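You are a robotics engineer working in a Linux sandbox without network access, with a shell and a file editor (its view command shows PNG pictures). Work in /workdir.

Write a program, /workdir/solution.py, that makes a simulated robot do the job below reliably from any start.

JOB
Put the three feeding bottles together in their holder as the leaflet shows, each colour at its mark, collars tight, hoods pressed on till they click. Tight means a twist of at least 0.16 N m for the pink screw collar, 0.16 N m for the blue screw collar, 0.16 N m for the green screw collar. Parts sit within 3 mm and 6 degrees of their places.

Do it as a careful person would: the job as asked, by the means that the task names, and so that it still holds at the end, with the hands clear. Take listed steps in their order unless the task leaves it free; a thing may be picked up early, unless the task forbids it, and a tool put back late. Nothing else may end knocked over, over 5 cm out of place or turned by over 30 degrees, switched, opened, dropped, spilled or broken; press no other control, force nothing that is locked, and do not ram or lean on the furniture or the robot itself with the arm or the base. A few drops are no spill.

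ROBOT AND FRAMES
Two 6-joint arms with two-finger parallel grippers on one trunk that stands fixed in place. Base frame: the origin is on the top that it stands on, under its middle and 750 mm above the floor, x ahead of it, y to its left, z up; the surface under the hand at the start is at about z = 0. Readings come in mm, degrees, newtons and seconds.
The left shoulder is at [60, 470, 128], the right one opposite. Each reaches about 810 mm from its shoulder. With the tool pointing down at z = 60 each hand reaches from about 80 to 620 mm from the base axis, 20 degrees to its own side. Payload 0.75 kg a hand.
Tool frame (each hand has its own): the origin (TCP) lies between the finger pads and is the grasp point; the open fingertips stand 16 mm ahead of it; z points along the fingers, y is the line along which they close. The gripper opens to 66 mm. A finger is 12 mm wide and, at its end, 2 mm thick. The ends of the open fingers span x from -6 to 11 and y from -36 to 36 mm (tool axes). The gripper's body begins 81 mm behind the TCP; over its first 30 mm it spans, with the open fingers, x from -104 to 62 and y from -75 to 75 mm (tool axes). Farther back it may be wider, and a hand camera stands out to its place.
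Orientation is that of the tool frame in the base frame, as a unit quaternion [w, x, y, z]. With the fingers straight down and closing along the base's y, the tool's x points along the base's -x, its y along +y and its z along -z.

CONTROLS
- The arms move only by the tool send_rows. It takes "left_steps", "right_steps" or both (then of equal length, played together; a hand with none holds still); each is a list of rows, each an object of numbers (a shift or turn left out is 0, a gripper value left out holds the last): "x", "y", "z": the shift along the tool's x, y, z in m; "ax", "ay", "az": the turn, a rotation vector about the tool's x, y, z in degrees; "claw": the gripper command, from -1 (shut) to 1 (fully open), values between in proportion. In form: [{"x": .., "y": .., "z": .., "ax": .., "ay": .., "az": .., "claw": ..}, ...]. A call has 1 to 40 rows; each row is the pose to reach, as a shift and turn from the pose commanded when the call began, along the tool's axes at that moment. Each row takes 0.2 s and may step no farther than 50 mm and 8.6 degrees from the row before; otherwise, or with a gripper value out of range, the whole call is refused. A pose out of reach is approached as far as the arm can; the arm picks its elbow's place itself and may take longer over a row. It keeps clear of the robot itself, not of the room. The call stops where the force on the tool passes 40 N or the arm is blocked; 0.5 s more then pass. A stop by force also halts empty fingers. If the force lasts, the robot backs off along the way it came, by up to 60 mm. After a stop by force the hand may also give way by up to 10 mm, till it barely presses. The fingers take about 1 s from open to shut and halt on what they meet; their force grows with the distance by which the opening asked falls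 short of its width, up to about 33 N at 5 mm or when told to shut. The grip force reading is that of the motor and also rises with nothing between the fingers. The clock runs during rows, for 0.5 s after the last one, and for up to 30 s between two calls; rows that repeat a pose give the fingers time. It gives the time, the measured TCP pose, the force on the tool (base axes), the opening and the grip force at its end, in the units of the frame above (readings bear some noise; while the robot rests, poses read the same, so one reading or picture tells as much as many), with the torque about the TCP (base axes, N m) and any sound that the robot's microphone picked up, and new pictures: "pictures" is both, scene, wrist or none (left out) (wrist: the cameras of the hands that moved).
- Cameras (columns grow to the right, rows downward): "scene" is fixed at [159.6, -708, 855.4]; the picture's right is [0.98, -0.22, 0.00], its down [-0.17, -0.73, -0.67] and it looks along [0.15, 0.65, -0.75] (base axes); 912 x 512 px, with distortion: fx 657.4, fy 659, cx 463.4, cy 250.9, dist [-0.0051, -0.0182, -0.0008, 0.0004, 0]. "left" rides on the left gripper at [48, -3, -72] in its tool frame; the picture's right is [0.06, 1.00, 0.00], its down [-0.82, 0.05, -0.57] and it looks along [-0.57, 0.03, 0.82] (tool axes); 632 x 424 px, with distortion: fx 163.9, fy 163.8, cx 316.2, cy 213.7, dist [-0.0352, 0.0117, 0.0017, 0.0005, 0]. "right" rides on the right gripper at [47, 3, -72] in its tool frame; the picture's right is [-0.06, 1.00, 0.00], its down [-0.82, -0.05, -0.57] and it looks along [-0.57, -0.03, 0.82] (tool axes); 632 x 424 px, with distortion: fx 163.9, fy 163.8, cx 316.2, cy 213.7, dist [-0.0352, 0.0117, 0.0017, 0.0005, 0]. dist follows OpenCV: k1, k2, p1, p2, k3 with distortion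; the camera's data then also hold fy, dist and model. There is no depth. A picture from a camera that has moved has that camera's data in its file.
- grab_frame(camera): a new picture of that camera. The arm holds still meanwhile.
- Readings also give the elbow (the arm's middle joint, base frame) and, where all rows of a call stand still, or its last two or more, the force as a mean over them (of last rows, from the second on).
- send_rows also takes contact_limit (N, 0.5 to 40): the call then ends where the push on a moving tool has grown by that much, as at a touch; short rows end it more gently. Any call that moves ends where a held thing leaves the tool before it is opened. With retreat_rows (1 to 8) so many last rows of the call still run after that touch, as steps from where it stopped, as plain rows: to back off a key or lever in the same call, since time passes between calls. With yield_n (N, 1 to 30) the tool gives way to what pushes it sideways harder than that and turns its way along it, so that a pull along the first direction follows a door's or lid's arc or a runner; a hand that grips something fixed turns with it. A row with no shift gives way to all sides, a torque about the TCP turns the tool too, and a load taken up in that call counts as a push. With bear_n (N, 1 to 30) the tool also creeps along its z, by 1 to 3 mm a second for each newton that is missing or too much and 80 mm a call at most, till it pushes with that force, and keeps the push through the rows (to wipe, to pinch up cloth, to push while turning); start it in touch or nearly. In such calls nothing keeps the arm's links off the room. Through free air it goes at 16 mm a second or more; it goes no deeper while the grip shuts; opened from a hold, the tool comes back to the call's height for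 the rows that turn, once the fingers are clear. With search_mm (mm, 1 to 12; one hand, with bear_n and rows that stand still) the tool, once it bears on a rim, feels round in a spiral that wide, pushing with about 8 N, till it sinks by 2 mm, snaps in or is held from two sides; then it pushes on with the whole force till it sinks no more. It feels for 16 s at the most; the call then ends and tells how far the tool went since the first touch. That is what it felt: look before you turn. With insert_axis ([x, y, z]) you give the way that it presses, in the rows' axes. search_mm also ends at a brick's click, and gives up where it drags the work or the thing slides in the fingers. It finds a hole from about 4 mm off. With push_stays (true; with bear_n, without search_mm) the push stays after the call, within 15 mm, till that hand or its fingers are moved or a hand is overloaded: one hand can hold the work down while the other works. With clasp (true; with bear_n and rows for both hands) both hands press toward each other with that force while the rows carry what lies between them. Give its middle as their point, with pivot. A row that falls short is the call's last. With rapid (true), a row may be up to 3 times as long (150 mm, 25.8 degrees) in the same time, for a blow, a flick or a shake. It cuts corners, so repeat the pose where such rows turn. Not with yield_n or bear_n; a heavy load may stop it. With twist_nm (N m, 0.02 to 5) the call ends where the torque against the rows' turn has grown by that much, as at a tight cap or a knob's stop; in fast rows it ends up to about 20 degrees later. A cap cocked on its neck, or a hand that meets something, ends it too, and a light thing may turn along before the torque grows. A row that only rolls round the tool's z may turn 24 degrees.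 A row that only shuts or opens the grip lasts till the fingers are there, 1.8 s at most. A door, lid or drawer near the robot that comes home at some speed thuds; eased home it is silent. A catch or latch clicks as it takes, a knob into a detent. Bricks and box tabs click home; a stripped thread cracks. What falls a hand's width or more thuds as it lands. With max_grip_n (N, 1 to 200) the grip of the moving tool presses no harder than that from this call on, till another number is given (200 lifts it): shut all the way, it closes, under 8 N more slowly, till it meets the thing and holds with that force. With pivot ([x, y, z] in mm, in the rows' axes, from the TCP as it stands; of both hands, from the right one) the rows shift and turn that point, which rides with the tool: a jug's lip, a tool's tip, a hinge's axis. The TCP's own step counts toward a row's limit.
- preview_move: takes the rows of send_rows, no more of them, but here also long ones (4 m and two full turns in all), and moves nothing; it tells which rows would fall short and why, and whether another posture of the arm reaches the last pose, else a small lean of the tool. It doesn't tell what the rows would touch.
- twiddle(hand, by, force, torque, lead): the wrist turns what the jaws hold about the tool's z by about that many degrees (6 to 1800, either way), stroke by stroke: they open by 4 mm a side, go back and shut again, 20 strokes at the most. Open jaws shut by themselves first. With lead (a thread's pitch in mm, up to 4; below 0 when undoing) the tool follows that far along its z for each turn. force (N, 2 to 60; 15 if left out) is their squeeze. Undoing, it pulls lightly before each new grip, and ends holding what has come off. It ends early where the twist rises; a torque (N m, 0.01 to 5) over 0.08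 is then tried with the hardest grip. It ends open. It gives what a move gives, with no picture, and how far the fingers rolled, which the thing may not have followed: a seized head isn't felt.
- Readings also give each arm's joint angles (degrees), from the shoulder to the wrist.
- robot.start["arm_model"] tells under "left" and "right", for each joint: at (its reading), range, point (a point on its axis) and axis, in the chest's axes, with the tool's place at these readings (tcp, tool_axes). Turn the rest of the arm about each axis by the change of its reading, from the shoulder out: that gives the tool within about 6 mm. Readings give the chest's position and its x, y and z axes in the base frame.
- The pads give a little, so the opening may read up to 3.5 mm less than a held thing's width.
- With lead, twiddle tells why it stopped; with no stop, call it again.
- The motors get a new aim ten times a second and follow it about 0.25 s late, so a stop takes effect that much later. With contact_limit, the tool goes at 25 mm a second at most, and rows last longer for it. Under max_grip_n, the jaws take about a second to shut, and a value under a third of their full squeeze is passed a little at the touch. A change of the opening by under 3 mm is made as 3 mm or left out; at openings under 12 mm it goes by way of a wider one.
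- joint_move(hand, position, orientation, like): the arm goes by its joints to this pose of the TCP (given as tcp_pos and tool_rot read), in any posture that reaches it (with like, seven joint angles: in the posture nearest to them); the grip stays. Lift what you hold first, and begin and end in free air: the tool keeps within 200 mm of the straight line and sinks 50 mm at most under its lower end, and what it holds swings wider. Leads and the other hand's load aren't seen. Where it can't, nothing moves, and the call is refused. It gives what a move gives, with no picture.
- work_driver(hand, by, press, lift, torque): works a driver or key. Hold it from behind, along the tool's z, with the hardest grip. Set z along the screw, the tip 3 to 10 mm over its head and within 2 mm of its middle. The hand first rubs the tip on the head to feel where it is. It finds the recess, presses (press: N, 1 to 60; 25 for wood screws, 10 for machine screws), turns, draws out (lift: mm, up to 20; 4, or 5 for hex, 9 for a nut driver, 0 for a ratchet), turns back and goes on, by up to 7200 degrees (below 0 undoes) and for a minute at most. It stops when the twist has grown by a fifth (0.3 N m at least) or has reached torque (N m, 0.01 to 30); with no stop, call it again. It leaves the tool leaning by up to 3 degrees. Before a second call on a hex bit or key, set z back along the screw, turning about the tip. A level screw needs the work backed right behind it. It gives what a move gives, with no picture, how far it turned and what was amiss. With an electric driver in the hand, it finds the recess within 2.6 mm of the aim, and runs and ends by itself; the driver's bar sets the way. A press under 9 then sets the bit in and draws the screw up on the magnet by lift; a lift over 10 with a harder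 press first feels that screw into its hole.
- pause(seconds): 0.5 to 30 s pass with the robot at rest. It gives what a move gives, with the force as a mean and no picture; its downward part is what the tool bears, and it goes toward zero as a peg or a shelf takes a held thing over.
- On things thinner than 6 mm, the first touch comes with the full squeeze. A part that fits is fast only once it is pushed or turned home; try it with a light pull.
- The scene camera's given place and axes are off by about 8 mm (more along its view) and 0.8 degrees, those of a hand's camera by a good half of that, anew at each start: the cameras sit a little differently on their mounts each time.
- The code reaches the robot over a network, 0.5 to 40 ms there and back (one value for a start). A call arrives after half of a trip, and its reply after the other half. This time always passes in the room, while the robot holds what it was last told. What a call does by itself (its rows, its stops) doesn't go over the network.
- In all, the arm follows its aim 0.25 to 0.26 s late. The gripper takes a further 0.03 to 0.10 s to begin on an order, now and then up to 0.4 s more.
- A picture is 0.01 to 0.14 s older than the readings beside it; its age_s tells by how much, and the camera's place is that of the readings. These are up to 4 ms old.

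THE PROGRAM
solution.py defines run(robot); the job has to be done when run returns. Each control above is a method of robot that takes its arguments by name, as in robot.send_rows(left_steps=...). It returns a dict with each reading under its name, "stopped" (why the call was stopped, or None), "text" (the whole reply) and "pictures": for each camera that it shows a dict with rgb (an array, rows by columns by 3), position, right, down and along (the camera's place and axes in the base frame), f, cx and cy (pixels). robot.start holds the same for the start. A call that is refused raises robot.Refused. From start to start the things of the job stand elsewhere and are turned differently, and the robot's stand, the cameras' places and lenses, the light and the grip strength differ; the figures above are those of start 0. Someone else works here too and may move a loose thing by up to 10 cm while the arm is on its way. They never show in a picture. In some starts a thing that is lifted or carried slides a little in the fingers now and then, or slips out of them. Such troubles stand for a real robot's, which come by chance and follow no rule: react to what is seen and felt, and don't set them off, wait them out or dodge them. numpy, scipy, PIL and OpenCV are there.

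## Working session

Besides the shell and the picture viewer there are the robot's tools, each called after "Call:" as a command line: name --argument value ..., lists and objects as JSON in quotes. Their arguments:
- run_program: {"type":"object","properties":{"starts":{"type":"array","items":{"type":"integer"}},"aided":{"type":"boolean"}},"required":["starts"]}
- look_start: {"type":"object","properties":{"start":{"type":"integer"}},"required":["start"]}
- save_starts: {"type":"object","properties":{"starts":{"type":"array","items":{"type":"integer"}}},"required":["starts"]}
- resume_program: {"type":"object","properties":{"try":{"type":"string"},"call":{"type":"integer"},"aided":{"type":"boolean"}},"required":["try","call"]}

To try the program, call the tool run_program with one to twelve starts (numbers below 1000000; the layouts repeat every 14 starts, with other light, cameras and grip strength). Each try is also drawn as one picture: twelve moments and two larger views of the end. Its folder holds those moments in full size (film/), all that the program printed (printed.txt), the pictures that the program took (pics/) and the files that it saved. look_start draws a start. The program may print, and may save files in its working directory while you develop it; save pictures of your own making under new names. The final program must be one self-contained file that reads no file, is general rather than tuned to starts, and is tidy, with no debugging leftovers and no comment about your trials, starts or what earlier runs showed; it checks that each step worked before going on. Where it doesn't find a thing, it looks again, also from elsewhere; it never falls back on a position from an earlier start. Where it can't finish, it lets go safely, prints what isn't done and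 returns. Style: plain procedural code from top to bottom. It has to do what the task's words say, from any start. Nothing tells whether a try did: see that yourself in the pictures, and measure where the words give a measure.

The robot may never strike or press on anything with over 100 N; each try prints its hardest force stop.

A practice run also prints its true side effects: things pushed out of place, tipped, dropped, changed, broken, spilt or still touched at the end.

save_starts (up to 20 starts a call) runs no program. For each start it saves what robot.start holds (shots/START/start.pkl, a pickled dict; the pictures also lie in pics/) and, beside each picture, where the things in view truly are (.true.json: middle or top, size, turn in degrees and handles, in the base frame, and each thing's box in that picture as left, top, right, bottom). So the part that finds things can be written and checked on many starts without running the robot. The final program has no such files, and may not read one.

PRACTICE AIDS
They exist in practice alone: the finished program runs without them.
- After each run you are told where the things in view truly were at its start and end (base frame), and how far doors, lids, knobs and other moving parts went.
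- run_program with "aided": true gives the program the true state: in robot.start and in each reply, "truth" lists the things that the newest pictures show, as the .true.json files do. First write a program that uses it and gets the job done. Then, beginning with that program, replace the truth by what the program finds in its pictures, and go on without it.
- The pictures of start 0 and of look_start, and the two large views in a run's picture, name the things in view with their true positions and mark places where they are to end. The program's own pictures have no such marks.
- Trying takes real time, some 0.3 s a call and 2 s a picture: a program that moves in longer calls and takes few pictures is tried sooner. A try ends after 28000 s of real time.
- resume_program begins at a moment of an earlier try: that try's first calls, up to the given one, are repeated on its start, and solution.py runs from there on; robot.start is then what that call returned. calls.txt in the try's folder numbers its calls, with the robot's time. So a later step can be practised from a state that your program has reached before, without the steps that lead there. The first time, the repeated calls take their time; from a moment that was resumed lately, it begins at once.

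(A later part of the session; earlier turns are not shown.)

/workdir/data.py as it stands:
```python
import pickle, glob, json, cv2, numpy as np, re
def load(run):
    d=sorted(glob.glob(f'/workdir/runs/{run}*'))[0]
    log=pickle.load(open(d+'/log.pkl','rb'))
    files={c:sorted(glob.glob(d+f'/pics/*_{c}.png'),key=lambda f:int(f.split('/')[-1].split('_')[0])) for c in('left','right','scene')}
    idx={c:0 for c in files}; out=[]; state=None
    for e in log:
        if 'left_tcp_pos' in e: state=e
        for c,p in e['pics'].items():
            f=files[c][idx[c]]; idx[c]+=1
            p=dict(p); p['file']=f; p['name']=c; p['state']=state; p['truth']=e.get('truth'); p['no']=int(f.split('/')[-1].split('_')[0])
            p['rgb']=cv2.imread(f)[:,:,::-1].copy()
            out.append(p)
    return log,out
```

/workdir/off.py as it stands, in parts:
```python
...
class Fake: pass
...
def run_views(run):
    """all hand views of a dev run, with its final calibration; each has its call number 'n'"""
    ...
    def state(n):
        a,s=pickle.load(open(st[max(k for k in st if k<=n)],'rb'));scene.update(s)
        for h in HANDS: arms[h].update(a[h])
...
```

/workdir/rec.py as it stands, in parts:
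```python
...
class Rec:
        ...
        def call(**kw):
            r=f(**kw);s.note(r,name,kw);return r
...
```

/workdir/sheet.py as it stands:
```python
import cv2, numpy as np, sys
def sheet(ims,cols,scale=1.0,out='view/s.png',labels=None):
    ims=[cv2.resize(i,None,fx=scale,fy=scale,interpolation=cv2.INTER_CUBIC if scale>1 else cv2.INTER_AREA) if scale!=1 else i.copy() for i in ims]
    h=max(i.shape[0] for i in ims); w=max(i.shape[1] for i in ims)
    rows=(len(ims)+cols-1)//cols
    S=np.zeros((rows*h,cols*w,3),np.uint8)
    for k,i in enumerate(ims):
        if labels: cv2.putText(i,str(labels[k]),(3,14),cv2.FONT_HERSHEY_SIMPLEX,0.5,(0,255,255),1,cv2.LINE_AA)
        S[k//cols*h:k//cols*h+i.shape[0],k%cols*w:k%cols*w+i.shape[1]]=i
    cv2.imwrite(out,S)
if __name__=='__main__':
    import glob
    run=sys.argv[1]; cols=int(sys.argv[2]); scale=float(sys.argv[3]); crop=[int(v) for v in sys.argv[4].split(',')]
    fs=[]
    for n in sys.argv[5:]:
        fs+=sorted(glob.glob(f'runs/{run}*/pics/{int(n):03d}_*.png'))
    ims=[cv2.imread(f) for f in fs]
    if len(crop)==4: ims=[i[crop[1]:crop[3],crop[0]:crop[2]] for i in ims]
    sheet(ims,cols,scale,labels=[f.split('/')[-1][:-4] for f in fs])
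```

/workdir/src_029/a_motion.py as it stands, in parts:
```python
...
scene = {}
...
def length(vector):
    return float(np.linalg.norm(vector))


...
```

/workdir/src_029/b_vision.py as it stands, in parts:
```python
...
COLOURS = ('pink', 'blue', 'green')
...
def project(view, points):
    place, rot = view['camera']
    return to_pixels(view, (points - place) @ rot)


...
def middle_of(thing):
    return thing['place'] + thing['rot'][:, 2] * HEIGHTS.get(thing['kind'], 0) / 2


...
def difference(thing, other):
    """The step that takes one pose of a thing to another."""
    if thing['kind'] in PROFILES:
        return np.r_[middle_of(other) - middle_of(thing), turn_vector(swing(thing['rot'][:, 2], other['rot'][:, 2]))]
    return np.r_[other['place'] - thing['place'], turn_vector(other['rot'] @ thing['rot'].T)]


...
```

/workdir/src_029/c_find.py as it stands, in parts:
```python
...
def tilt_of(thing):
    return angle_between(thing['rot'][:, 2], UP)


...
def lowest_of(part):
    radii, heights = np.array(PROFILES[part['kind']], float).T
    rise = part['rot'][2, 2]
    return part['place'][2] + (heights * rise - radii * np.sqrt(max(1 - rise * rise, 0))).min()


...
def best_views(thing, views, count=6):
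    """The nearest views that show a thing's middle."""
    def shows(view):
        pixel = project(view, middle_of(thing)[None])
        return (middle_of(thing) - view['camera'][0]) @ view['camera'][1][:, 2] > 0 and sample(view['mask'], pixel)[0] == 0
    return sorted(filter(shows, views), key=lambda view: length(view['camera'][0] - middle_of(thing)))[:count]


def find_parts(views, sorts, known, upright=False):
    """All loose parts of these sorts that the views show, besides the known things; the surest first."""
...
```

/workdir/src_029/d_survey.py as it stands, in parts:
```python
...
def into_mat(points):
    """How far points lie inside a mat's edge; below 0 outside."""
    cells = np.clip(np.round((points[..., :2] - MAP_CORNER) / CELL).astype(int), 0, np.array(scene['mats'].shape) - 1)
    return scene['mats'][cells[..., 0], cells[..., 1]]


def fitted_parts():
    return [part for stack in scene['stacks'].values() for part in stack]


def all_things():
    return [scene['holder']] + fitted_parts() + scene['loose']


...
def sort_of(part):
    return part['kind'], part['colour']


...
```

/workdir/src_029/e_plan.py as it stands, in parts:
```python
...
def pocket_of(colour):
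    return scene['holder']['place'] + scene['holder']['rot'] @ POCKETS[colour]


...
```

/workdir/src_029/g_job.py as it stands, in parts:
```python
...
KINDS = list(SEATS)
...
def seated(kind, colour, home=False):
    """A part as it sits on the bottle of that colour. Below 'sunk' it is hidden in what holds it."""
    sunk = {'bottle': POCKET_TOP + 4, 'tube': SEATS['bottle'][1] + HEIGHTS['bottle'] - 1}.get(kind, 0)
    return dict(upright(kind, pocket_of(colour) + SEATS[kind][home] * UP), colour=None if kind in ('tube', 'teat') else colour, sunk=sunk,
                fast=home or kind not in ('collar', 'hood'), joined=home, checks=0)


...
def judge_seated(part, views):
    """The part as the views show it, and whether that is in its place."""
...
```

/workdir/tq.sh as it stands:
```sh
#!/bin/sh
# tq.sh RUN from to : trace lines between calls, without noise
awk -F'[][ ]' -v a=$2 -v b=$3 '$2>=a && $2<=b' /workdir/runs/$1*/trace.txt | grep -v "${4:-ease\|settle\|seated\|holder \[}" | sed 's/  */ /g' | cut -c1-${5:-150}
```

```bash
cd /workdir && ./tq.sh 029_start405 880 1000 "settle\|holder \[\|bear\|seated" 150 | head -50; echo;  ./tq.sh 029_start401 930 1040 "settle\|holder \[\|bear\|seated" 150 | head -40
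```

```text
[882 1498s] found blue hood [389.7 399.9 28.6] t175.3 s0.79/1.00 0.68 TRUE [386, 402, 29] t180 y-144
[882 1498s] TROUBLE the blue hood is not where it was
[885 1501s] TAKE left blue hood [389.7 399.9 28.6] t175.3 s0.79/1.00 a144 h0.4 tries0 TRUE [387, 402, 29] t180 y-144
[888 1505s] look [-0.6 1. 3.4 6.9 1. -0.1] blue hood [389.1 400.9 32. ] t177.4 s0.67/1.00 ERR [ 2.1 -1.1 3. ] t177/180
[890 1509s] ease 1 True [-1. 1.1 0.1] [0.9, -0.2, 1.8] 
[892 1512s] ease 1 True [ 0.3 -0.1 0.9] [0.7, -0.6, 2.3] 
[893 1513s] grip 48.6 9.8
[895 1515s] held [-1.2 0.9 0.1 -0.3 -0. -0.2] s0.86/0.75 ERR [ 3. -1. 1.1] t178/179 w48.6
[895 1515s] ASIDE left
[898 1552s] held [-0. 0.1 0. -0.1 -0. -0.1] s0.85/0.75 ERR [ 0.7 -19.2 -0. ] t99/95 w48.6
[900 1555s] ease 1 True [-1.1 -0.7 0.5] [0.8, 0.8, 1.5] 
[904 1561s] ease 1 True [0.1 0.8 0.8] [-2.2, 1.2, 6.6] 
[907 1564s] found blue hood [385.5 389.6 29.6] t178.7 s0.79/1.00 0.85 TRUE [382, 390, 29] t180 y-113
[907 1564s] TROUBLE the blue hood is not where it was
[910 1567s] TAKE left blue hood [385.5 389.6 29.6] t178.7 s0.79/1.00 a144 h0.5 tries0 TRUE [382, 390, 29] t180 y-113
[912 1570s] look [-0.7 1.4 1.2 -3.1 -0.9 0.1] blue hood [384.8 390.9 30.9] t177.2 s0.85/1.00 ERR [2.8 0.9 1.9] t177/180
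[915 1575s] ease 1 True [-0.4 -0. 0.9] [-0.4, 0.3, 1.8] 
[916 1576s] ease 1 True [-0.6 0.3 -1.1] [1.6, 0.2, 1.5] 
[917 1578s] grip 47.0 9.4
[919 1580s] held [-2.7 0.8 2. -0.8 0.5 0.6] s0.74/0.76 ERR [ 3.8 -0.7 -1. ] t178/179 w47.0
[919 1580s] ASIDE left
[924 1619s] held [-0.1 -0.1 0.1 0.1 0.3 -0.1] s0.86/0.75 ERR [ 4.9 88.3 -0.9] t98/96 w47.0
[926 1623s] ease 1 True [-0.1 -1.1 0.1] [0.3, 1.0, 1.7] 
[929 1626s] ease 1 True [-0.5 0.1 0.7] [0.4, -0.1, 2.2] 
[932 1629s] found blue hood [388.1 392.6 29.4] t177.9 s0.83/1.00 0.85 TRUE [386, 394, 29] t180 y64
[932 1629s] TROUBLE the blue hood is not where it was
[935 1633s] TAKE left blue hood [388.1 392.6 29.4] t177.9 s0.83/1.00 a138 h0.6 tries0 TRUE [386, 393, 29] t179 y64
[939 1642s] look [ 0. 0.3 1. 7. 0.5 -0. ] blue hood [388.2 392.8 30.5] t175.1 s0.82/1.00 ERR [ 2.2 -0.2 1.5] t175/179
[941 1647s] ease 1 True [0.3 0.5 0.5] [1.2, -0.7, 1.3] 
[942 1648s] ease 1 True [-0.7 0.8 -0.1] [1.0, -1.4, 2.0] 
[943 1650s] grip 47.2 10.1
[945 1652s] held [-1.1 0.9 -0.6 -0.5 -0.1 -0.4] s0.84/0.75 ERR [ 3.3 -0.1 -0.2] t175/179 w47.2
[945 1652s] ASIDE left
[948 1688s] held [-0.2 0.1 0.6 0.1 -0.2 0.1] s0.81/0.75 ERR [ -0.4 -23.1 -0.7] t99/93 w47.2
[950 1691s] ease 1 True [0.1 0.6 0.2] [0.1, -0.1, 2.7] 
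[951 1692s] ease 1 True [0.1 0.4 0.9] [0.1, 2.0, 3.7] 
[954 1695s] found blue hood [387.6 409.1 29.9] t177.6 s0.83/1.00 0.86 TRUE [385, 408, 29] t180 y53
[954 1695s] TROUBLE the blue hood is not where it was
[957 1699s] TAKE left blue hood [387.6 409.1 29.9] t177.6 s0.83/1.00 a144 h0.4 tries0 TRUE [385, 408, 29] t180 y53
[960 1704s] look [ 0.2 -1. 1.3 6.5 -0.7 0.1] blue hood [387.8 408.1 31.2] t175.9 s0.77/1.00 ERR [2.8 0.1 2.2] t176/180
[963 1709s] ease 1 True [0.2 0.6 0.2] [0.4, -1.3, 2.2] 
[964 1710s] ease 1 True [-1.3 -0.8 -0.1] [1.5, 0.3, 2.8] 
[965 1712s] grip 47.0 9.7
[967 1714s] held [-0.4 0.9 0. -0.4 -0. -0.3] s0.84/0.75 ERR [ 3.1 -0.1 0.7] t176/179 w47.0
[967 1714s] ASIDE left
[970 1751s] held [-0. 0.1 0. -0.1 -0.1 -0.1] s0.83/0.77 ERR [ -0.3 -19.5 -0.6] t99/93 w47.0
[972 1754s] ease 1 True [-0.5 -1.4 0.1] [0.8, 0.1, 2.2] 
[974 1756s] ease 1 True [0.1 0.6 0.6] [-1.6, 0.8, 6.6] 
[977 1759s] found blue hood [383.8 392.3 29.8] t179.2 s0.78/1.00 0.85 TRUE [381, 391, 29] t178 y34
[977 1759s] TROUBLE the blue hood is not where it was

[930 1604s] held [ 0.4 0.1 -1.6 -0.1 0.2 0.1] s0.86/0.79 ERR [-4.3 93.7 -2. ] t98/98 w48.5
[932 1607s] ease 1 True [ 0. -0.1 -0.3] [1.1, 0.6, 2.0] 
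[933 1608s] ease 1 True [-1.5 -0.6 0.7] [0.0, 2.4, 7.5] 
[936 1611s] TROUBLE the green hood is not where it was
[939 1615s] SEARCH [('hood', 'green')] [354.5 452.5 33.7]
[952 1644s] found green hood [353.8 393.3 26.3] t6.0 s0.65/0.62 0.61 TRUE [358, 395, 29] t180 y-107
[952 1644s] TAKE left green hood [353.8 393.3 26.3] t6.0 s0.65/0.62 a6 h0.6 tries2 TRUE [358, 395, 29] t180 y-107
[955 1650s] TROUBLE the green hood is not where it was
[958 1653s] SEARCH [('hood', 'green')] [353.5 391.1 5.2]
[970 1686s] found green hood [358.6 388.1 26.5] t6.2 s0.81/0.56 0.63 TRUE [358, 395, 29] t180 y-107
[970 1686s] TAKE left green hood [358.6 388.1 26.5] t6.2 s0.81/0.56 a6 h0.9 tries2 TRUE [358, 395, 29] t180 y-107
[974 1698s] TROUBLE the green hood is not where it was
[977 1701s] SEARCH [('hood', 'green')] [359.7 386. 5.3]
[1003 1768s] found green hood [354.9 397.8 27.7] t178.1 s0.65/1.00 0.67 TRUE [358, 395, 29] t180 y-107
[1003 1768s] TAKE left green hood [354.9 397.8 27.7] t178.1 s0.65/1.00 a132 h0.8 tries0 TRUE [358, 395, 29] t180 y-107
[1006 1776s] look [-1.6 -0. -1.9 0. 4. -0.1] green hood [353.3 397.7 25.8] t175.5 s0.68/1.00 ERR [-4.7 2.7 -3.2] t175/180
[1008 1780s] ease 1 True [-0.4 -0.5 0.7] [4.9, -2.9, -2.4] 
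[1010 1783s] ease 1 True [ 1.1 -2.3 2.2] [4.9, -4.4, 1.8] 
[1013 1786s] grip 48.8 10.4
[1015 1788s] held [ 1.4 0.7 -3. -2.1 0.6 -2.3] s0.77/0.81 ERR [-3.5 0.1 0.8] t178/178 w48.8
[1015 1788s] ASIDE left
[1018 1824s] held [-0.4 0.5 0.8 -0.8 0.4 -0.9] s0.77/0.81 ERR [ -0.3 -20.7 2.6] t100/98 w48.8
[1020 1827s] ease 1 True [-1.4 1. -0.3] [0.6, 0.3, 1.9] 
[1023 1831s] ease 1 True [ 0.5 -0.5 1.7] [1.6, 0.0, 5.0] 
[1026 1834s] found green hood [356.2 420.6 29.8] t177.7 s0.82/1.00 0.78 TRUE [360, 420, 29] t179 y-128
[1026 1834s] TROUBLE the green hood is not where it was
[1029 1838s] TAKE left green hood [356.2 420.6 29.8] t177.7 s0.82/1.00 a138 h0.5 tries0 TRUE [360, 419, 29] t180 y-128
[1032 1842s] look [-0.7 1.5 -3.6 -1.1 2.5 -0.1] green hood [355.5 422.1 26.2] t175.3 s0.64/1.00 ERR [-4.5 3.1 -2.8] t175/180
[1034 1846s] ease 1 True [-0.3 0.4 -0.5] [5.7, -1.8, -2.0] 
[1035 1848s] ease 1 True [0.5 0.1 1.5] [1.0, -0.6, 1.5] 
[1036 1849s] grip 47.6 11.3
[1038 1851s] held [-0.7 0.3 -0.8 -1. -0.1 -0.9] s0.70/0.79 ERR [-4.8 2.5 -2.9] t176/179 w47.6
[1038 1851s] ASIDE left
```

```bash
cd /workdir && cat > t23.py <<'EOF'
"""t23.py RUN first last kind colour: every candidate that find_parts tries in the views of these calls"""
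exec(open("off.py").read())
cv2.setNumThreads(1)
run,a,b=sys.argv[1],int(sys.argv[2]),int(sys.argv[3]);sort=(sys.argv[4],sys.argv[5] if len(sys.argv)>5 and sys.argv[5]!='-' else None)
V=run_views(run);V.state(a);vs=[V[n] for n in V.calls if a<=n<=b]
tr=[t for v in vs for t in v['truth'] or [] if t['name'].endswith(sort[0]) and (not sort[1] or t['name'].startswith(sort[1]))]
print(len(vs),'views; truth',{(tuple(t['centre']),t['tilt']) for t in tr})
known=[t for t in all_things() if sort_of(t)!=sort or any(t is f for f in fitted_parts())]
_fill=filling
def filling(part,views,others=()):
    r=_fill(part,views,others)
    if '-v' in sys.argv: print('    cand',middle_of(part),'t%.0f low %.1f mat %.0f s%.2f seen %.2f fill %.2f n%d'%(tilt_of(part),lowest_of(part),into_mat(middle_of(part)),part['support'],part['seen'],r,len(views)))
    return r
found=find_parts(vs,[sort],known)
for p in found: print(middle_of(p),'t%.0f low %.1f score %.2f'%(tilt_of(p),lowest_of(p),p['score']))
if found or tr:
    c=np.array(tr[-1]['centre'],float) if not found or '-t' in sys.argv else middle_of(found[0]);ims=[]
    for v in best_views(dict(kind='x',place=c,rot=np.eye(3)),vs,6):
        u=project(v,c[None])[0];h=int(9000/length(c-v['camera'][0]))+10;x=np.r_[u-h,u+h].astype(int).clip(0)
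        ims.append(cv2.resize(v['rgb'][x[1]:x[3],x[0]:x[2],::-1],(260,260),interpolation=cv2.INTER_CUBIC))
    if ims: cv2.imwrite('view/a.png',np.hstack(ims))
EOF
python3 t23.py 029_start402 773 781 hood blue -v; cp view/a.png view/b.png; python3 t23.py 029_start401 939 952 hood green -v; cp view/a.png view/c.png;  python3 t23.py 029_start402 783 790 hood blue -v; python3 -c "
import cv2,numpy as np
ims=[cv2.imread('view/%s.png'%k) for k in 'bca'];w=max(i.shape[1] for i in ims)
cv2.imwrite('view/d.png',np.vstack([np.pad(i,((0,0),(0,w-i.shape[1]),(0,0))) for i in ims]))"
```

```text
3 views; truth {((88.0, 83.0, 21.0), 180)}
    cand [88.02 84.36 33.91] t7 low 10.0 mat -129 s0.80 seen 1.00 fill 0.88 n3
    cand [90.16 82.11 24.85] t91 low 1.3 mat -126 s0.72 seen 1.00 fill 0.83 n3
    cand [88.94 81.99 22.99] t85 low -2.5 mat -126 s0.75 seen 1.00 fill 0.86 n3
    cand [87.92 82.65 20.92] t177 low -0.3 mat -129 s0.83 seen 1.00 fill 0.89 n3
[88.02 84.36 33.91] t7 low 10.0 score 0.84
6 views; truth {((358.0, 395.0, 29.0), 180)}
    cand [354.01 398.    43.64] t8 low 19.3 mat 63 s0.55 seen 1.00 fill 0.42 n4
    cand [352.46 396.37  37.91] t87 low 13.3 mat 64 s0.42 seen 1.00 fill 0.39 n4
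    cand [354.21 396.67  27.39] t176 low 6.1 mat 61 s0.50 seen 1.00 fill 0.44 n4
    cand [354.09 397.98  43.36] t8 low 18.9 mat 61 s0.56 seen 1.00 fill 0.42 n4
    cand [353.19 398.9   35.2 ] t95 low 11.9 mat 66 s0.44 seen 1.00 fill 0.40 n4
    cand [352.33 397.85  34.06] t93 low 10.7 mat 64 s0.42 seen 1.00 fill 0.39 n4
    cand [354.26 396.68  27.46] t176 low 6.2 mat 61 s0.49 seen 1.00 fill 0.44 n4
    cand [353.98 398.01  43.55] t8 low 19.1 mat 66 s0.57 seen 1.00 fill 0.42 n4
    cand [355.19 398.05  34.5 ] t92 low 11.0 mat 63 s0.42 seen 1.00 fill 0.40 n4
    cand [354.71 399.27  34.72] t94 low 11.4 mat 63 s0.41 seen 1.00 fill 0.41 n4
    cand [354.41 396.67  27.32] t176 low 6.1 mat 61 s0.50 seen 1.00 fill 0.44 n4
    cand [353.98 397.95  43.62] t7 low 19.5 mat 64 s0.52 seen 1.00 fill 0.42 n4
    cand [353.22 398.91  35.16] t95 low 11.8 mat 66 s0.43 seen 1.00 fill 0.40 n4
    cand [354.29 396.72  27.46] t176 low 6.2 mat 61 s0.49 seen 1.00 fill 0.44 n4
[353.98 397.95  43.62] t7 low 19.5 score 0.47
2 views; truth {((88.0, 83.0, 21.0), 180)}
    cand [87.9  84.72 40.42] t8 low 16.2 mat -129 s0.75 seen 1.00 fill 0.44 n2
    cand [86.91 84.29 28.11] t86 low 3.2 mat -129 s0.60 seen 1.00 fill 0.42 n2
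    cand [86.57 81.17 27.95] t84 low 2.4 mat -126 s0.56 seen 1.00 fill 0.39 n2
    cand [89.1  83.   23.18] t176 low 1.9 mat -129 s0.77 seen 1.00 fill 0.45 n2
    cand [88.02 84.75 40.68] t7 low 16.8 mat -129 s0.76 seen 1.00 fill 0.44 n2
    cand [91.01 85.44 31.08] t86 low 6.0 mat -126 s0.54 seen 1.00 fill 0.41 n2
    cand [89.79 85.58 29.8 ] t89 low 6.0 mat -129 s0.56 seen 1.00 fill 0.41 n2
    cand [88.8  82.68 22.71] t178 low 1.5 mat -129 s0.73 seen 1.00 fill 0.44 n2
[88.02 84.75 40.68] t7 low 16.8 score 0.60
```

View /workdir/view/d.png

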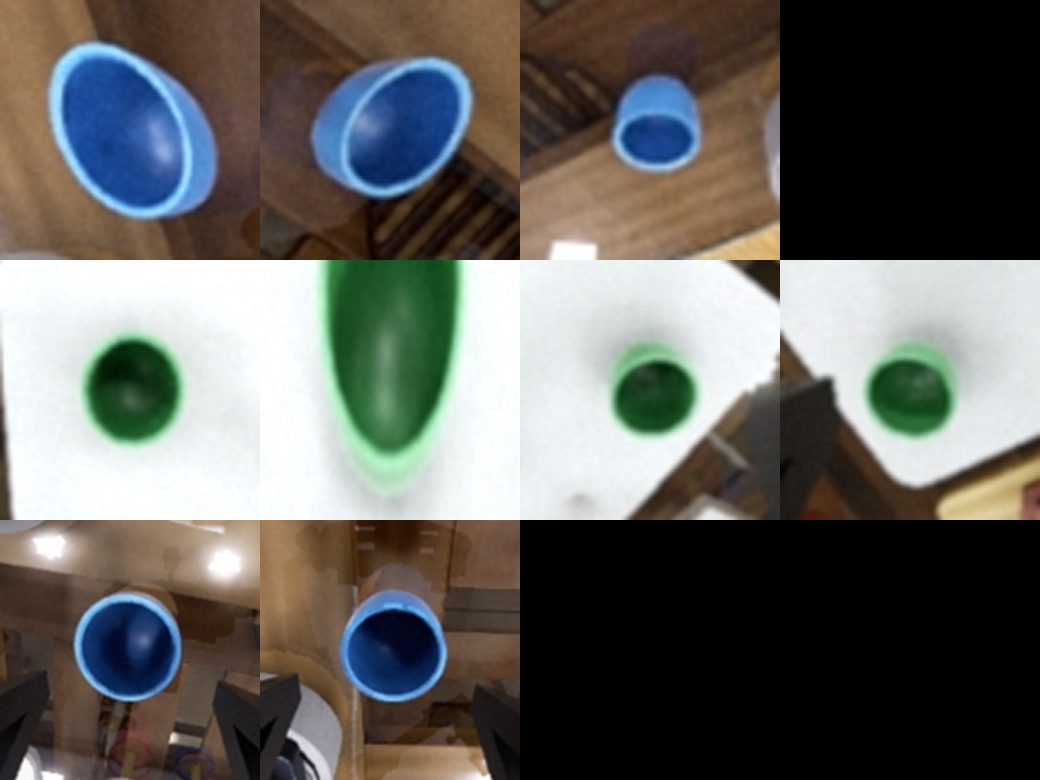

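```bash
cd /workdir && ./tq.sh 029_start409 258 378 "settle\|holder \[\|seated" 170 | tail -22; python3 t23.py 029_start409 344 378 teat - -t | tail -3; cp view/a.png view/b.png; python3 t23.py 029_start403 165 262 tube - | tail -4; ./tq.sh 029_start403 164 262 "settle\|holder \[\|seated\|ease" 170 | grep "found\|TROU"
```

```text
[329 558s] ease 1 True [-0.6 0.3 -0. ] [0.5, -0.4, 2.9] 
[330 559s] grip 26.1 11.0
[332 561s] held [-2. 0. 0.8 -0.2 0.3 0. ] s0.77/0.71 ERR [ 2.3 -4.3 -1.2] t1/1 w25.4
[332 561s] SET blue
[336 568s] held [ 0.6 -0.1 -0.8 0.3 -0.7 0. ] s0.82/0.69 ERR [ 3.7 -36.3 0. ] t1/1 w26.6
[338 570s] ease 1 True [ 0.5 -0.1 -0.1] [0.9, -0.2, 2.1] 
[339 572s] ease 1 True [-0.3 0.1 0.8] [0.8, -1.7, 11.4] 
[344 578s] TAKE left teat [314.5 173.3 12.8] t113.5 s0.80/1.00 a102 h2.3 tries0 TRUE [311, 176, 11] t113 y-34
[347 585s] look [ 0.1 -1.3 -0.9 -0.2 0.3 -0.8] teat [314.5 172. 11.9] t113.3 s0.80/1.00 ERR [ 3.5 -4. 0.9] t113/113
[352 592s] ease 2 False [ 7.1 -1.8 19.2] [-1.5, 2.4, -1.5] STOP
[352 592s] TROUBLE the way to the teat is blocked
[355 595s] TAKE left teat [314.5 172. 11.9] t113.3 s0.80/1.00 a102 h3.5 tries0 TRUE [311, 176, 11] t113 y-34
[359 604s] look [-1.2 0.9 -0.5 -1. -0.3 0.2] teat [313.4 172.9 11.4] t112.3 s0.77/1.00 ERR [ 2.4 -3.1 0.4] t112/113
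[359 604s] TROUBLE things have moved round the teat
[362 608s] TAKE left teat [313.4 172.9 11.4] t112.3 s0.77/1.00 a108 h12.7 tries0 TRUE [311, 176, 11] t113 y-34
[365 616s] look [ 1.1 -0.5 0.4 0.8 0.3 -0.3] teat [314.5 172.5 11.8] t113.1 s0.84/1.00 ERR [ 3.5 -3.5 0.8] t113/113
[368 621s] ease 2 False [ 8.3 0.6 19.5] [-1.6, 1.5, -0.6] STOP
[368 621s] TROUBLE the way to the teat is blocked
[371 624s] TAKE left teat [314.5 172.5 11.8] t113.1 s0.84/1.00 a102 h9.6 tries0 TRUE [311, 176, 11] t113 y-34
[375 634s] look [-1.1 0.5 -0.3 -0.8 -0.3 0.4] teat [313.3 173. 11.5] t112.3 s0.77/1.00 ERR [ 2.3 -3. 0.5] t112/113
[378 638s] ease 2 False [ 5. -1.6 18.4] [-4.2, 3.5, 0.5] STOP
[378 638s] TROUBLE the way to the teat is blocked
5 views; truth {((235.0, 269.0, 145.0), 0), ((311.0, 176.0, 11.0), 113), ((248.0, 188.0, 145.0), 0)}
[314.41 172.39  12.59] t113 low 1.0 score 0.82
20 views; truth {((211.0, 465.0, 75.0), 71), ((246.0, 192.0, 100.0), 0), ((365.0, 464.0, 21.0), 76), ((363.0, 394.0, 69.0), 75), ((365.0, 465.0, 75.0), 77), ((245.0, 275.0, 100.0), 0), ((247.0, 255.0, 184.0), 1), ((266.0, 506.0, 21.0), 76), ((208.0, 465.0, 19.0), 72), ((156.0, 347.0, 68.0), 76), ((156.0, 350.0, 13.0), 76), ((249.0, 170.0, 183.0), 1)}
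[271.37 507.71  18.71] t75 low 5.0 score 0.73
[ 178.7  -138.33    6.75] t91 low -13.1 score 0.39
[164 310s] TROUBLE practice drop of the tube
[172 324s] found tube [271.4 508.4 21.1] t76.1 s0.67/1.00 0.73 TRUE [266, 506, 21] t76 y-9
[253 456s] TROUBLE the tube cannot be taken as it seems to lie
[262 474s] found tube [270.7 508.8 19.9] t73.3 s0.73/1.00 0.77 TRUE [266, 506, 21] t76 y-9
[262 474s] TROUBLE the tube cannot be taken as it seems to lie
```

```bash
cd /workdir && cat > t24.py <<'EOF'
"""t24.py RUN call...: contact sheet of hand views"""
exec(open("off.py").read())
ims=[]
for spec in sys.argv[1:]:
    run,n=spec.split(':');V=run_views(run);n=min(V.calls,key=lambda c:abs(c-int(n)));im=V[n]['rgb'][:,:,::-1].copy();cv2.putText(im,'%s %d'%(run[-3:],n),(5,415),0,.6,(0,255,255),2);ims.append(im)
while len(ims)%2: ims.append(0*ims[0])
cv2.imwrite('view/a.png',np.vstack([np.hstack(ims[k:k+2]) for k in range(0,len(ims),2)]))
EOF
python3 t24.py 029_start409:346 029_start403:260 029_start406:280 029_start407:788
```

```text
(no output)
```

View /workdir/view/a.png

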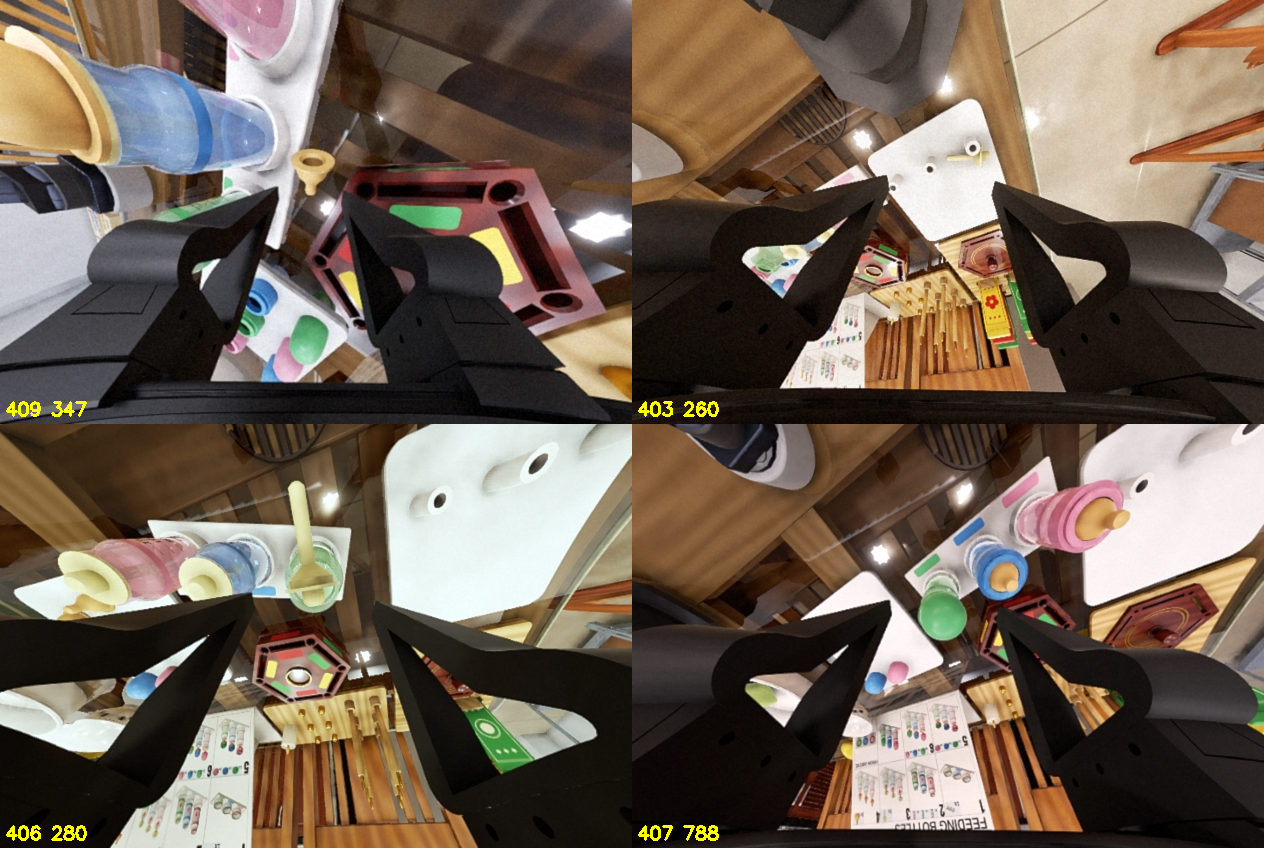

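```bash
cd /workdir && ./tq.sh 029_start406 228 283 "settle\|holder \[" 160 | awk 'NR<34 || /TROUBLE/'; ./tq.sh 029_start406 47 70 "settle\|holder \[" 160; cat ed.py
```

```text
[231 409s] seated tube 2 [-1.1 -0.6 2.1 -0.1 0.1 0. ] s0.81/1.00 TRUE [234, 119, 100] t0 y-110
[231 409s] TAKE left tube [325.2 282.3 15. ] t74.4 s0.84/1.00 a42 h1.2 tries2 TRUE [327, 283, 13] t76 y-99
[234 418s] look [-0.4 -0.6 0.1 0.2 0.6 -0.2] tube [324.8 281.7 15. ] t75.0 s0.88/1.00 ERR [-2.2 -1.3 2. ] t75/76
[236 421s] ease 1 True [-1.1 -0. 0.2] [7.3, -4.8, -1.9] 
[239 425s] ease 1 True [-0.6 0.6 -0.2] [1.0, -0.2, 2.0] 
[240 426s] grip 14.7 14.4
[241 428s] TROUBLE the tube has slipped out of the left hand
[244 432s] SEARCH [('tube', None)] [362.4 272.1 82. ]
[251 450s] found tube [310.9 264.2 15.2] t74.6 s0.85/1.00 0.85 TRUE [312, 265, 13] t76 y-30
[251 450s] TAKE left tube [310.9 264.2 15.2] t74.6 s0.85/1.00 a36 h0.9 tries2 TRUE [312, 265, 13] t76 y-30
[254 455s] look [-0.5 -0.3 0.3 0.8 1. -0.2] tube [310.4 263.9 15.5] t75.8 s0.88/1.00 ERR [-1.6 -1.1 2.5] t76/76
[256 459s] ease 1 True [ 0.2 -1.3 1. ] [5.2, -6.0, -1.1] 
[261 465s] ease 1 True [ 0.2 0.2 -0.7] [7.1, -5.7, -1.9] 
[262 467s] grip 14.6 12.6
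[264 469s] held [-0.9 0.8 -3.8 -0.2 -5.5 -0.1] s0.76/0.52 ERR [-2.2 -2.9 4.8] t81/76 w14.6
[264 469s] SET green
[268 478s] held [ 3.5 -0.6 2.4 0.1 2.5 0.1] s0.87/0.57 ERR [ 8.2 -3.5 0.8] t2/27 w14.7
[268 478s] seated green bottle 1 [ 1. -0. -0. 0.2 -1.1 0. ] s0.87/0.39 
[270 483s] ease 1 True [-2.3 0.1 2. ] [-0.7, -0.4, 6.4] 
[276 490s] ease 2 True [ 0.6 -0.5 7.2] [-1.0, 0.6, 8.1] 
[282 500s] seated tube 2 [ 0.4 -0.5 -1.1 6.2 2.6 0. ] s0.24/0.39 TRUE [233, 200, 126] t75 y123
[282 500s] seated tube 2 [-0.5 -4.4 10. -6.2 3.3 0. ] s0.22/1.00 TRUE [233, 200, 126] t75 y123
[282 500s] seated tube 2 [-0.7 6.2 7.2 -1.6 1. 0.2] s0.10/1.00 TRUE [233, 200, 126] t75 y123
[282 500s] seated tube 2 [ 3.2 -2. 4.2 4.4 2.5 -0.5] s0.10/1.00 TRUE [233, 200, 126] t75 y123
[282 500s] seated tube 2 [-4.3 -7.9 -5. 10. -2.7 0.9] s0.00/0.00 TRUE [233, 200, 126] t75 y123
[282 500s] seated tube 2 [ 5.4 -7. -8.1 -4.7 -6.5 -0.6] s0.00/0.00 TRUE [233, 200, 126] t75 y123
[282 500s] seated tube 2 [-2.2 9. -6.1 7.6 -3.4 0.1] s0.00/0.00 TRUE [233, 200, 126] t75 y123
[282 500s] seated tube 2 [-9.1 -3.5 -9. -2.9 21.1 2.4] s0.00/0.00 TRUE [233, 200, 126] t75 y123
[282 500s] seated tube 2 [-3.2 -0.5 -2.7 0.1 -5.1 -0. ] s0.06/0.22 TRUE [233, 200, 126] t75 y123
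[282 500s] seated tube 2 [-5.2 -6.2 5.3 2.3 -3.3 -0.1] s0.08/1.00 TRUE [233, 200, 126] t75 y123
[282 500s] seated tube 2 [-5.2 -1.3 3.7 -1.4 -2. 0.6] s0.04/1.00 TRUE [233, 200, 126] t75 y123
[282 500s] seated tube 2 [-1. -2.2 6.2 1.9 -1.2 0.3] s0.06/1.00 TRUE [233, 200, 126] t75 y123
[282 500s] seated tube 2 [-6.5 -6.3 7.5 0.8 2. -0.3] s0.15/1.00 TRUE [233, 200, 126] t75 y123
[282 500s] TROUBLE the tube does not sit in its place
[47 129s] DROP blue bottle [352.2 327.3 167. ]
[47 129s] TROUBLE practice drop of the blue bottle
[50 132s] SEARCH [('bottle', 'blue')] [352.2 327.3 167. ]
[56 147s] found blue bottle [348.8 330.7 66.3] t0.2 s0.77/1.00 0.82 TRUE [350, 331, 64] t0 y-89
[56 147s] TAKE left pink bottle [352.2 405.2 65.8] t0.3 s0.76/1.00 a0 h0.2 tries2 TRUE [354, 406, 64] t0 y-89
[58 150s] look [ 0.3 -0.9 -1.5 0.8 -0. 0. ] pink bottle [352.5 404.3 64.3] t0.6 s0.75/1.00 ERR [-1.5 -1.7 0.3] t1/0
[60 154s] ease 1 True [-0.5 -0.7 -0. ] [0.4, -0.9, 4.0] 
[63 158s] ease 1 True [-0.7 -0.1 0.6] [0.3, 0.4, 2.0] 
[64 159s] grip 40.3 16.4
[65 161s] TROUBLE the bottle has slipped out of the left hand
[68 165s] SEARCH [('bottle', 'pink')] [352.8 402.2 171.2]
def edit(p,*pairs):
    p='/workdir/'+p;s=open(p).read()
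    for a,b in pairs:
        assert s.count(a)==1,(p,a,s.count(a))
        s=s.replace(a,b)
    open(p,'w').write(s)
```

```bash
cd /workdir
cat > t25.py <<'EOF'
"""t25.py RUN..: judge the NEXT part's hypothesis on the inspection views of each seated part (phantoms), and the true part's filling"""
exec(open("off.py").read())
import re
cv2.setNumThreads(1)
for run in sys.argv[1:]:
    V=run_views(run);d=glob.glob('runs/%s*'%run)[0];done=set()
    for l in open(d+'/trace.txt'):
        m=re.match(r'\[(\d+) \S+\]\s+seated (?:(\w+) )?(bottle|tube|teat|collar|hood) 2 ',l)
        if not m or m.group(1) in done: continue
        n=int(m.group(1));done.add(m.group(1));V.state(n-1);ns=[c for c in V.calls if c<=n][-2:];vs=[V[c] for c in ns]
        col=min(COLOURS,key=lambda c:length((pocket_of(c)-vs[-1]['tool'][0])[:2]));st=scene['stacks'][col]
        if not st: continue
        out=[]
        for part in [st[-1]]+[seated(k,col) for k in KINDS[len(st):len(st)+1]]:
            f,s=judge_seated(part,vs);out.append('%s %s s%.2f f%.2f dz%.0f t%.0f'%(part['kind'],s,f['support'],filling(f,vs),difference(part,f)[2],tilt_of(f)))
        print(run[-3:],n,col,' | '.join(out),flush=True)
EOF
(python3 t25.py 029_start407 > o1.txt &  python3 t25.py 029_start404 > o2.txt; wait); cat o1.txt o2.txt
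```

```text
407 86 pink bottle True s0.79 f0.91 dz1 t1 | tube False s0.00 f0.00 dz0 t0
407 112 green bottle True s0.83 f0.90 dz2 t0 | tube False s0.00 f0.01 dz0 t0
407 165 blue bottle True s0.82 f0.93 dz2 t1 | tube False s0.00 f0.00 dz0 t0
407 219 pink tube True s0.75 f0.87 dz3 t2 | teat False s0.16 f0.06 dz5 t9
407 259 blue tube True s0.84 f0.94 dz2 t1 | teat False s0.19 f0.17 dz1 t6
407 291 green tube True s0.81 f0.95 dz2 t1 | teat False s0.15 f0.16 dz7 t1
407 342 pink teat True s0.83 f0.92 dz1 t0 | collar False s0.68 f0.45 dz-34 t0
407 401 blue teat True s0.87 f0.94 dz2 t1 | collar False s0.58 f0.33 dz-30 t0
407 490 green teat True s0.76 f0.91 dz4 t0 | collar False s0.19 f0.13 dz-8 t16
407 516 blue collar False s0.78 f0.80 dz5 t9 | hood False s0.56 f0.57 dz-18 t0
407 534 blue collar True s0.80 f0.84 dz3 t0 | hood False s0.63 f0.54 dz-17 t2
407 568 blue collar True s0.79 f0.80 dz3 t0 | hood False s0.64 f0.53 dz-22 t1
407 638 green collar True s0.79 f0.78 dz3 t0 | hood False s0.62 f0.54 dz-20 t0
407 669 green collar True s0.81 f0.76 dz3 t0 | hood False s0.66 f0.49 dz-21 t1
407 728 pink collar True s0.78 f0.79 dz3 t0 | hood False s0.56 f0.52 dz-18 t0
407 759 pink collar True s0.76 f0.74 dz3 t0 | hood False s0.56 f0.49 dz-22 t1
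407 946 pink hood True s0.73 f0.87 dz-0 t1
407 960 pink hood True s0.70 f0.87 dz0 t1
407 1019 blue hood True s0.73 f0.86 dz-0 t1
407 1031 blue hood True s0.76 f0.88 dz1 t1
404 88 green bottle True s0.82 f0.93 dz1 t1 | tube False s0.04 f0.00 dz7 t1
404 111 pink bottle True s0.77 f0.92 dz2 t1 | tube False s0.00 f0.00 dz0 t0
404 141 blue bottle True s0.81 f0.91 dz1 t2 | tube False s0.00 f0.00 dz0 t0
404 180 pink tube True s0.78 f0.91 dz2 t0 | teat False s0.18 f0.01 dz-13 t11
404 207 blue tube True s0.86 f0.91 dz2 t1 | teat False s0.15 f0.01 dz-15 t0
404 232 green tube True s0.81 f0.92 dz2 t2 | teat False s0.18 f0.00 dz-10 t6
404 260 pink teat True s0.82 f0.94 dz3 t1 | collar False s0.67 f0.33 dz-26 t0
404 313 blue teat True s0.83 f0.94 dz2 t1 | collar False s0.70 f0.51 dz-33 t8
404 387 green teat True s0.85 f0.97 dz3 t1 | collar False s0.60 f0.32 dz-24 t4
404 458 green collar True s0.82 f0.84 dz4 t0 | hood False s0.60 f0.55 dz-17 t1
404 491 green collar True s0.81 f0.78 dz3 t0 | hood False s0.60 f0.51 dz-22 t1
404 541 pink collar True s0.79 f0.80 dz3 t0 | hood False s0.57 f0.53 dz-19 t1
404 570 pink collar True s0.79 f0.75 dz3 t0 | hood False s0.58 f0.52 dz-22 t11
404 621 blue collar True s0.78 f0.78 dz3 t0 | hood False s0.57 f0.54 dz-18 t1
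404 651 blue collar True s0.78 f0.75 dz3 t0 | hood False s0.57 f0.52 dz-24 t1
404 733 blue hood True s0.77 f0.86 dz0 t1
404 745 blue hood True s0.72 f0.87 dz1 t0
404 805 pink hood True s0.75 f0.86 dz-0 t0
404 821 pink hood True s0.74 f0.89 dz2 t1
404 882 green hood True s0.76 f0.87 dz0 t0
404 896 green hood True s0.69 f0.88 dz1 t1
404 900 pink hood True s0.71 f0.88 dz0 t0
404 904 blue hood True s0.71 f0.86 dz0 t0
404 908 green hood True s0.72 f0.88 dz1 t0
```

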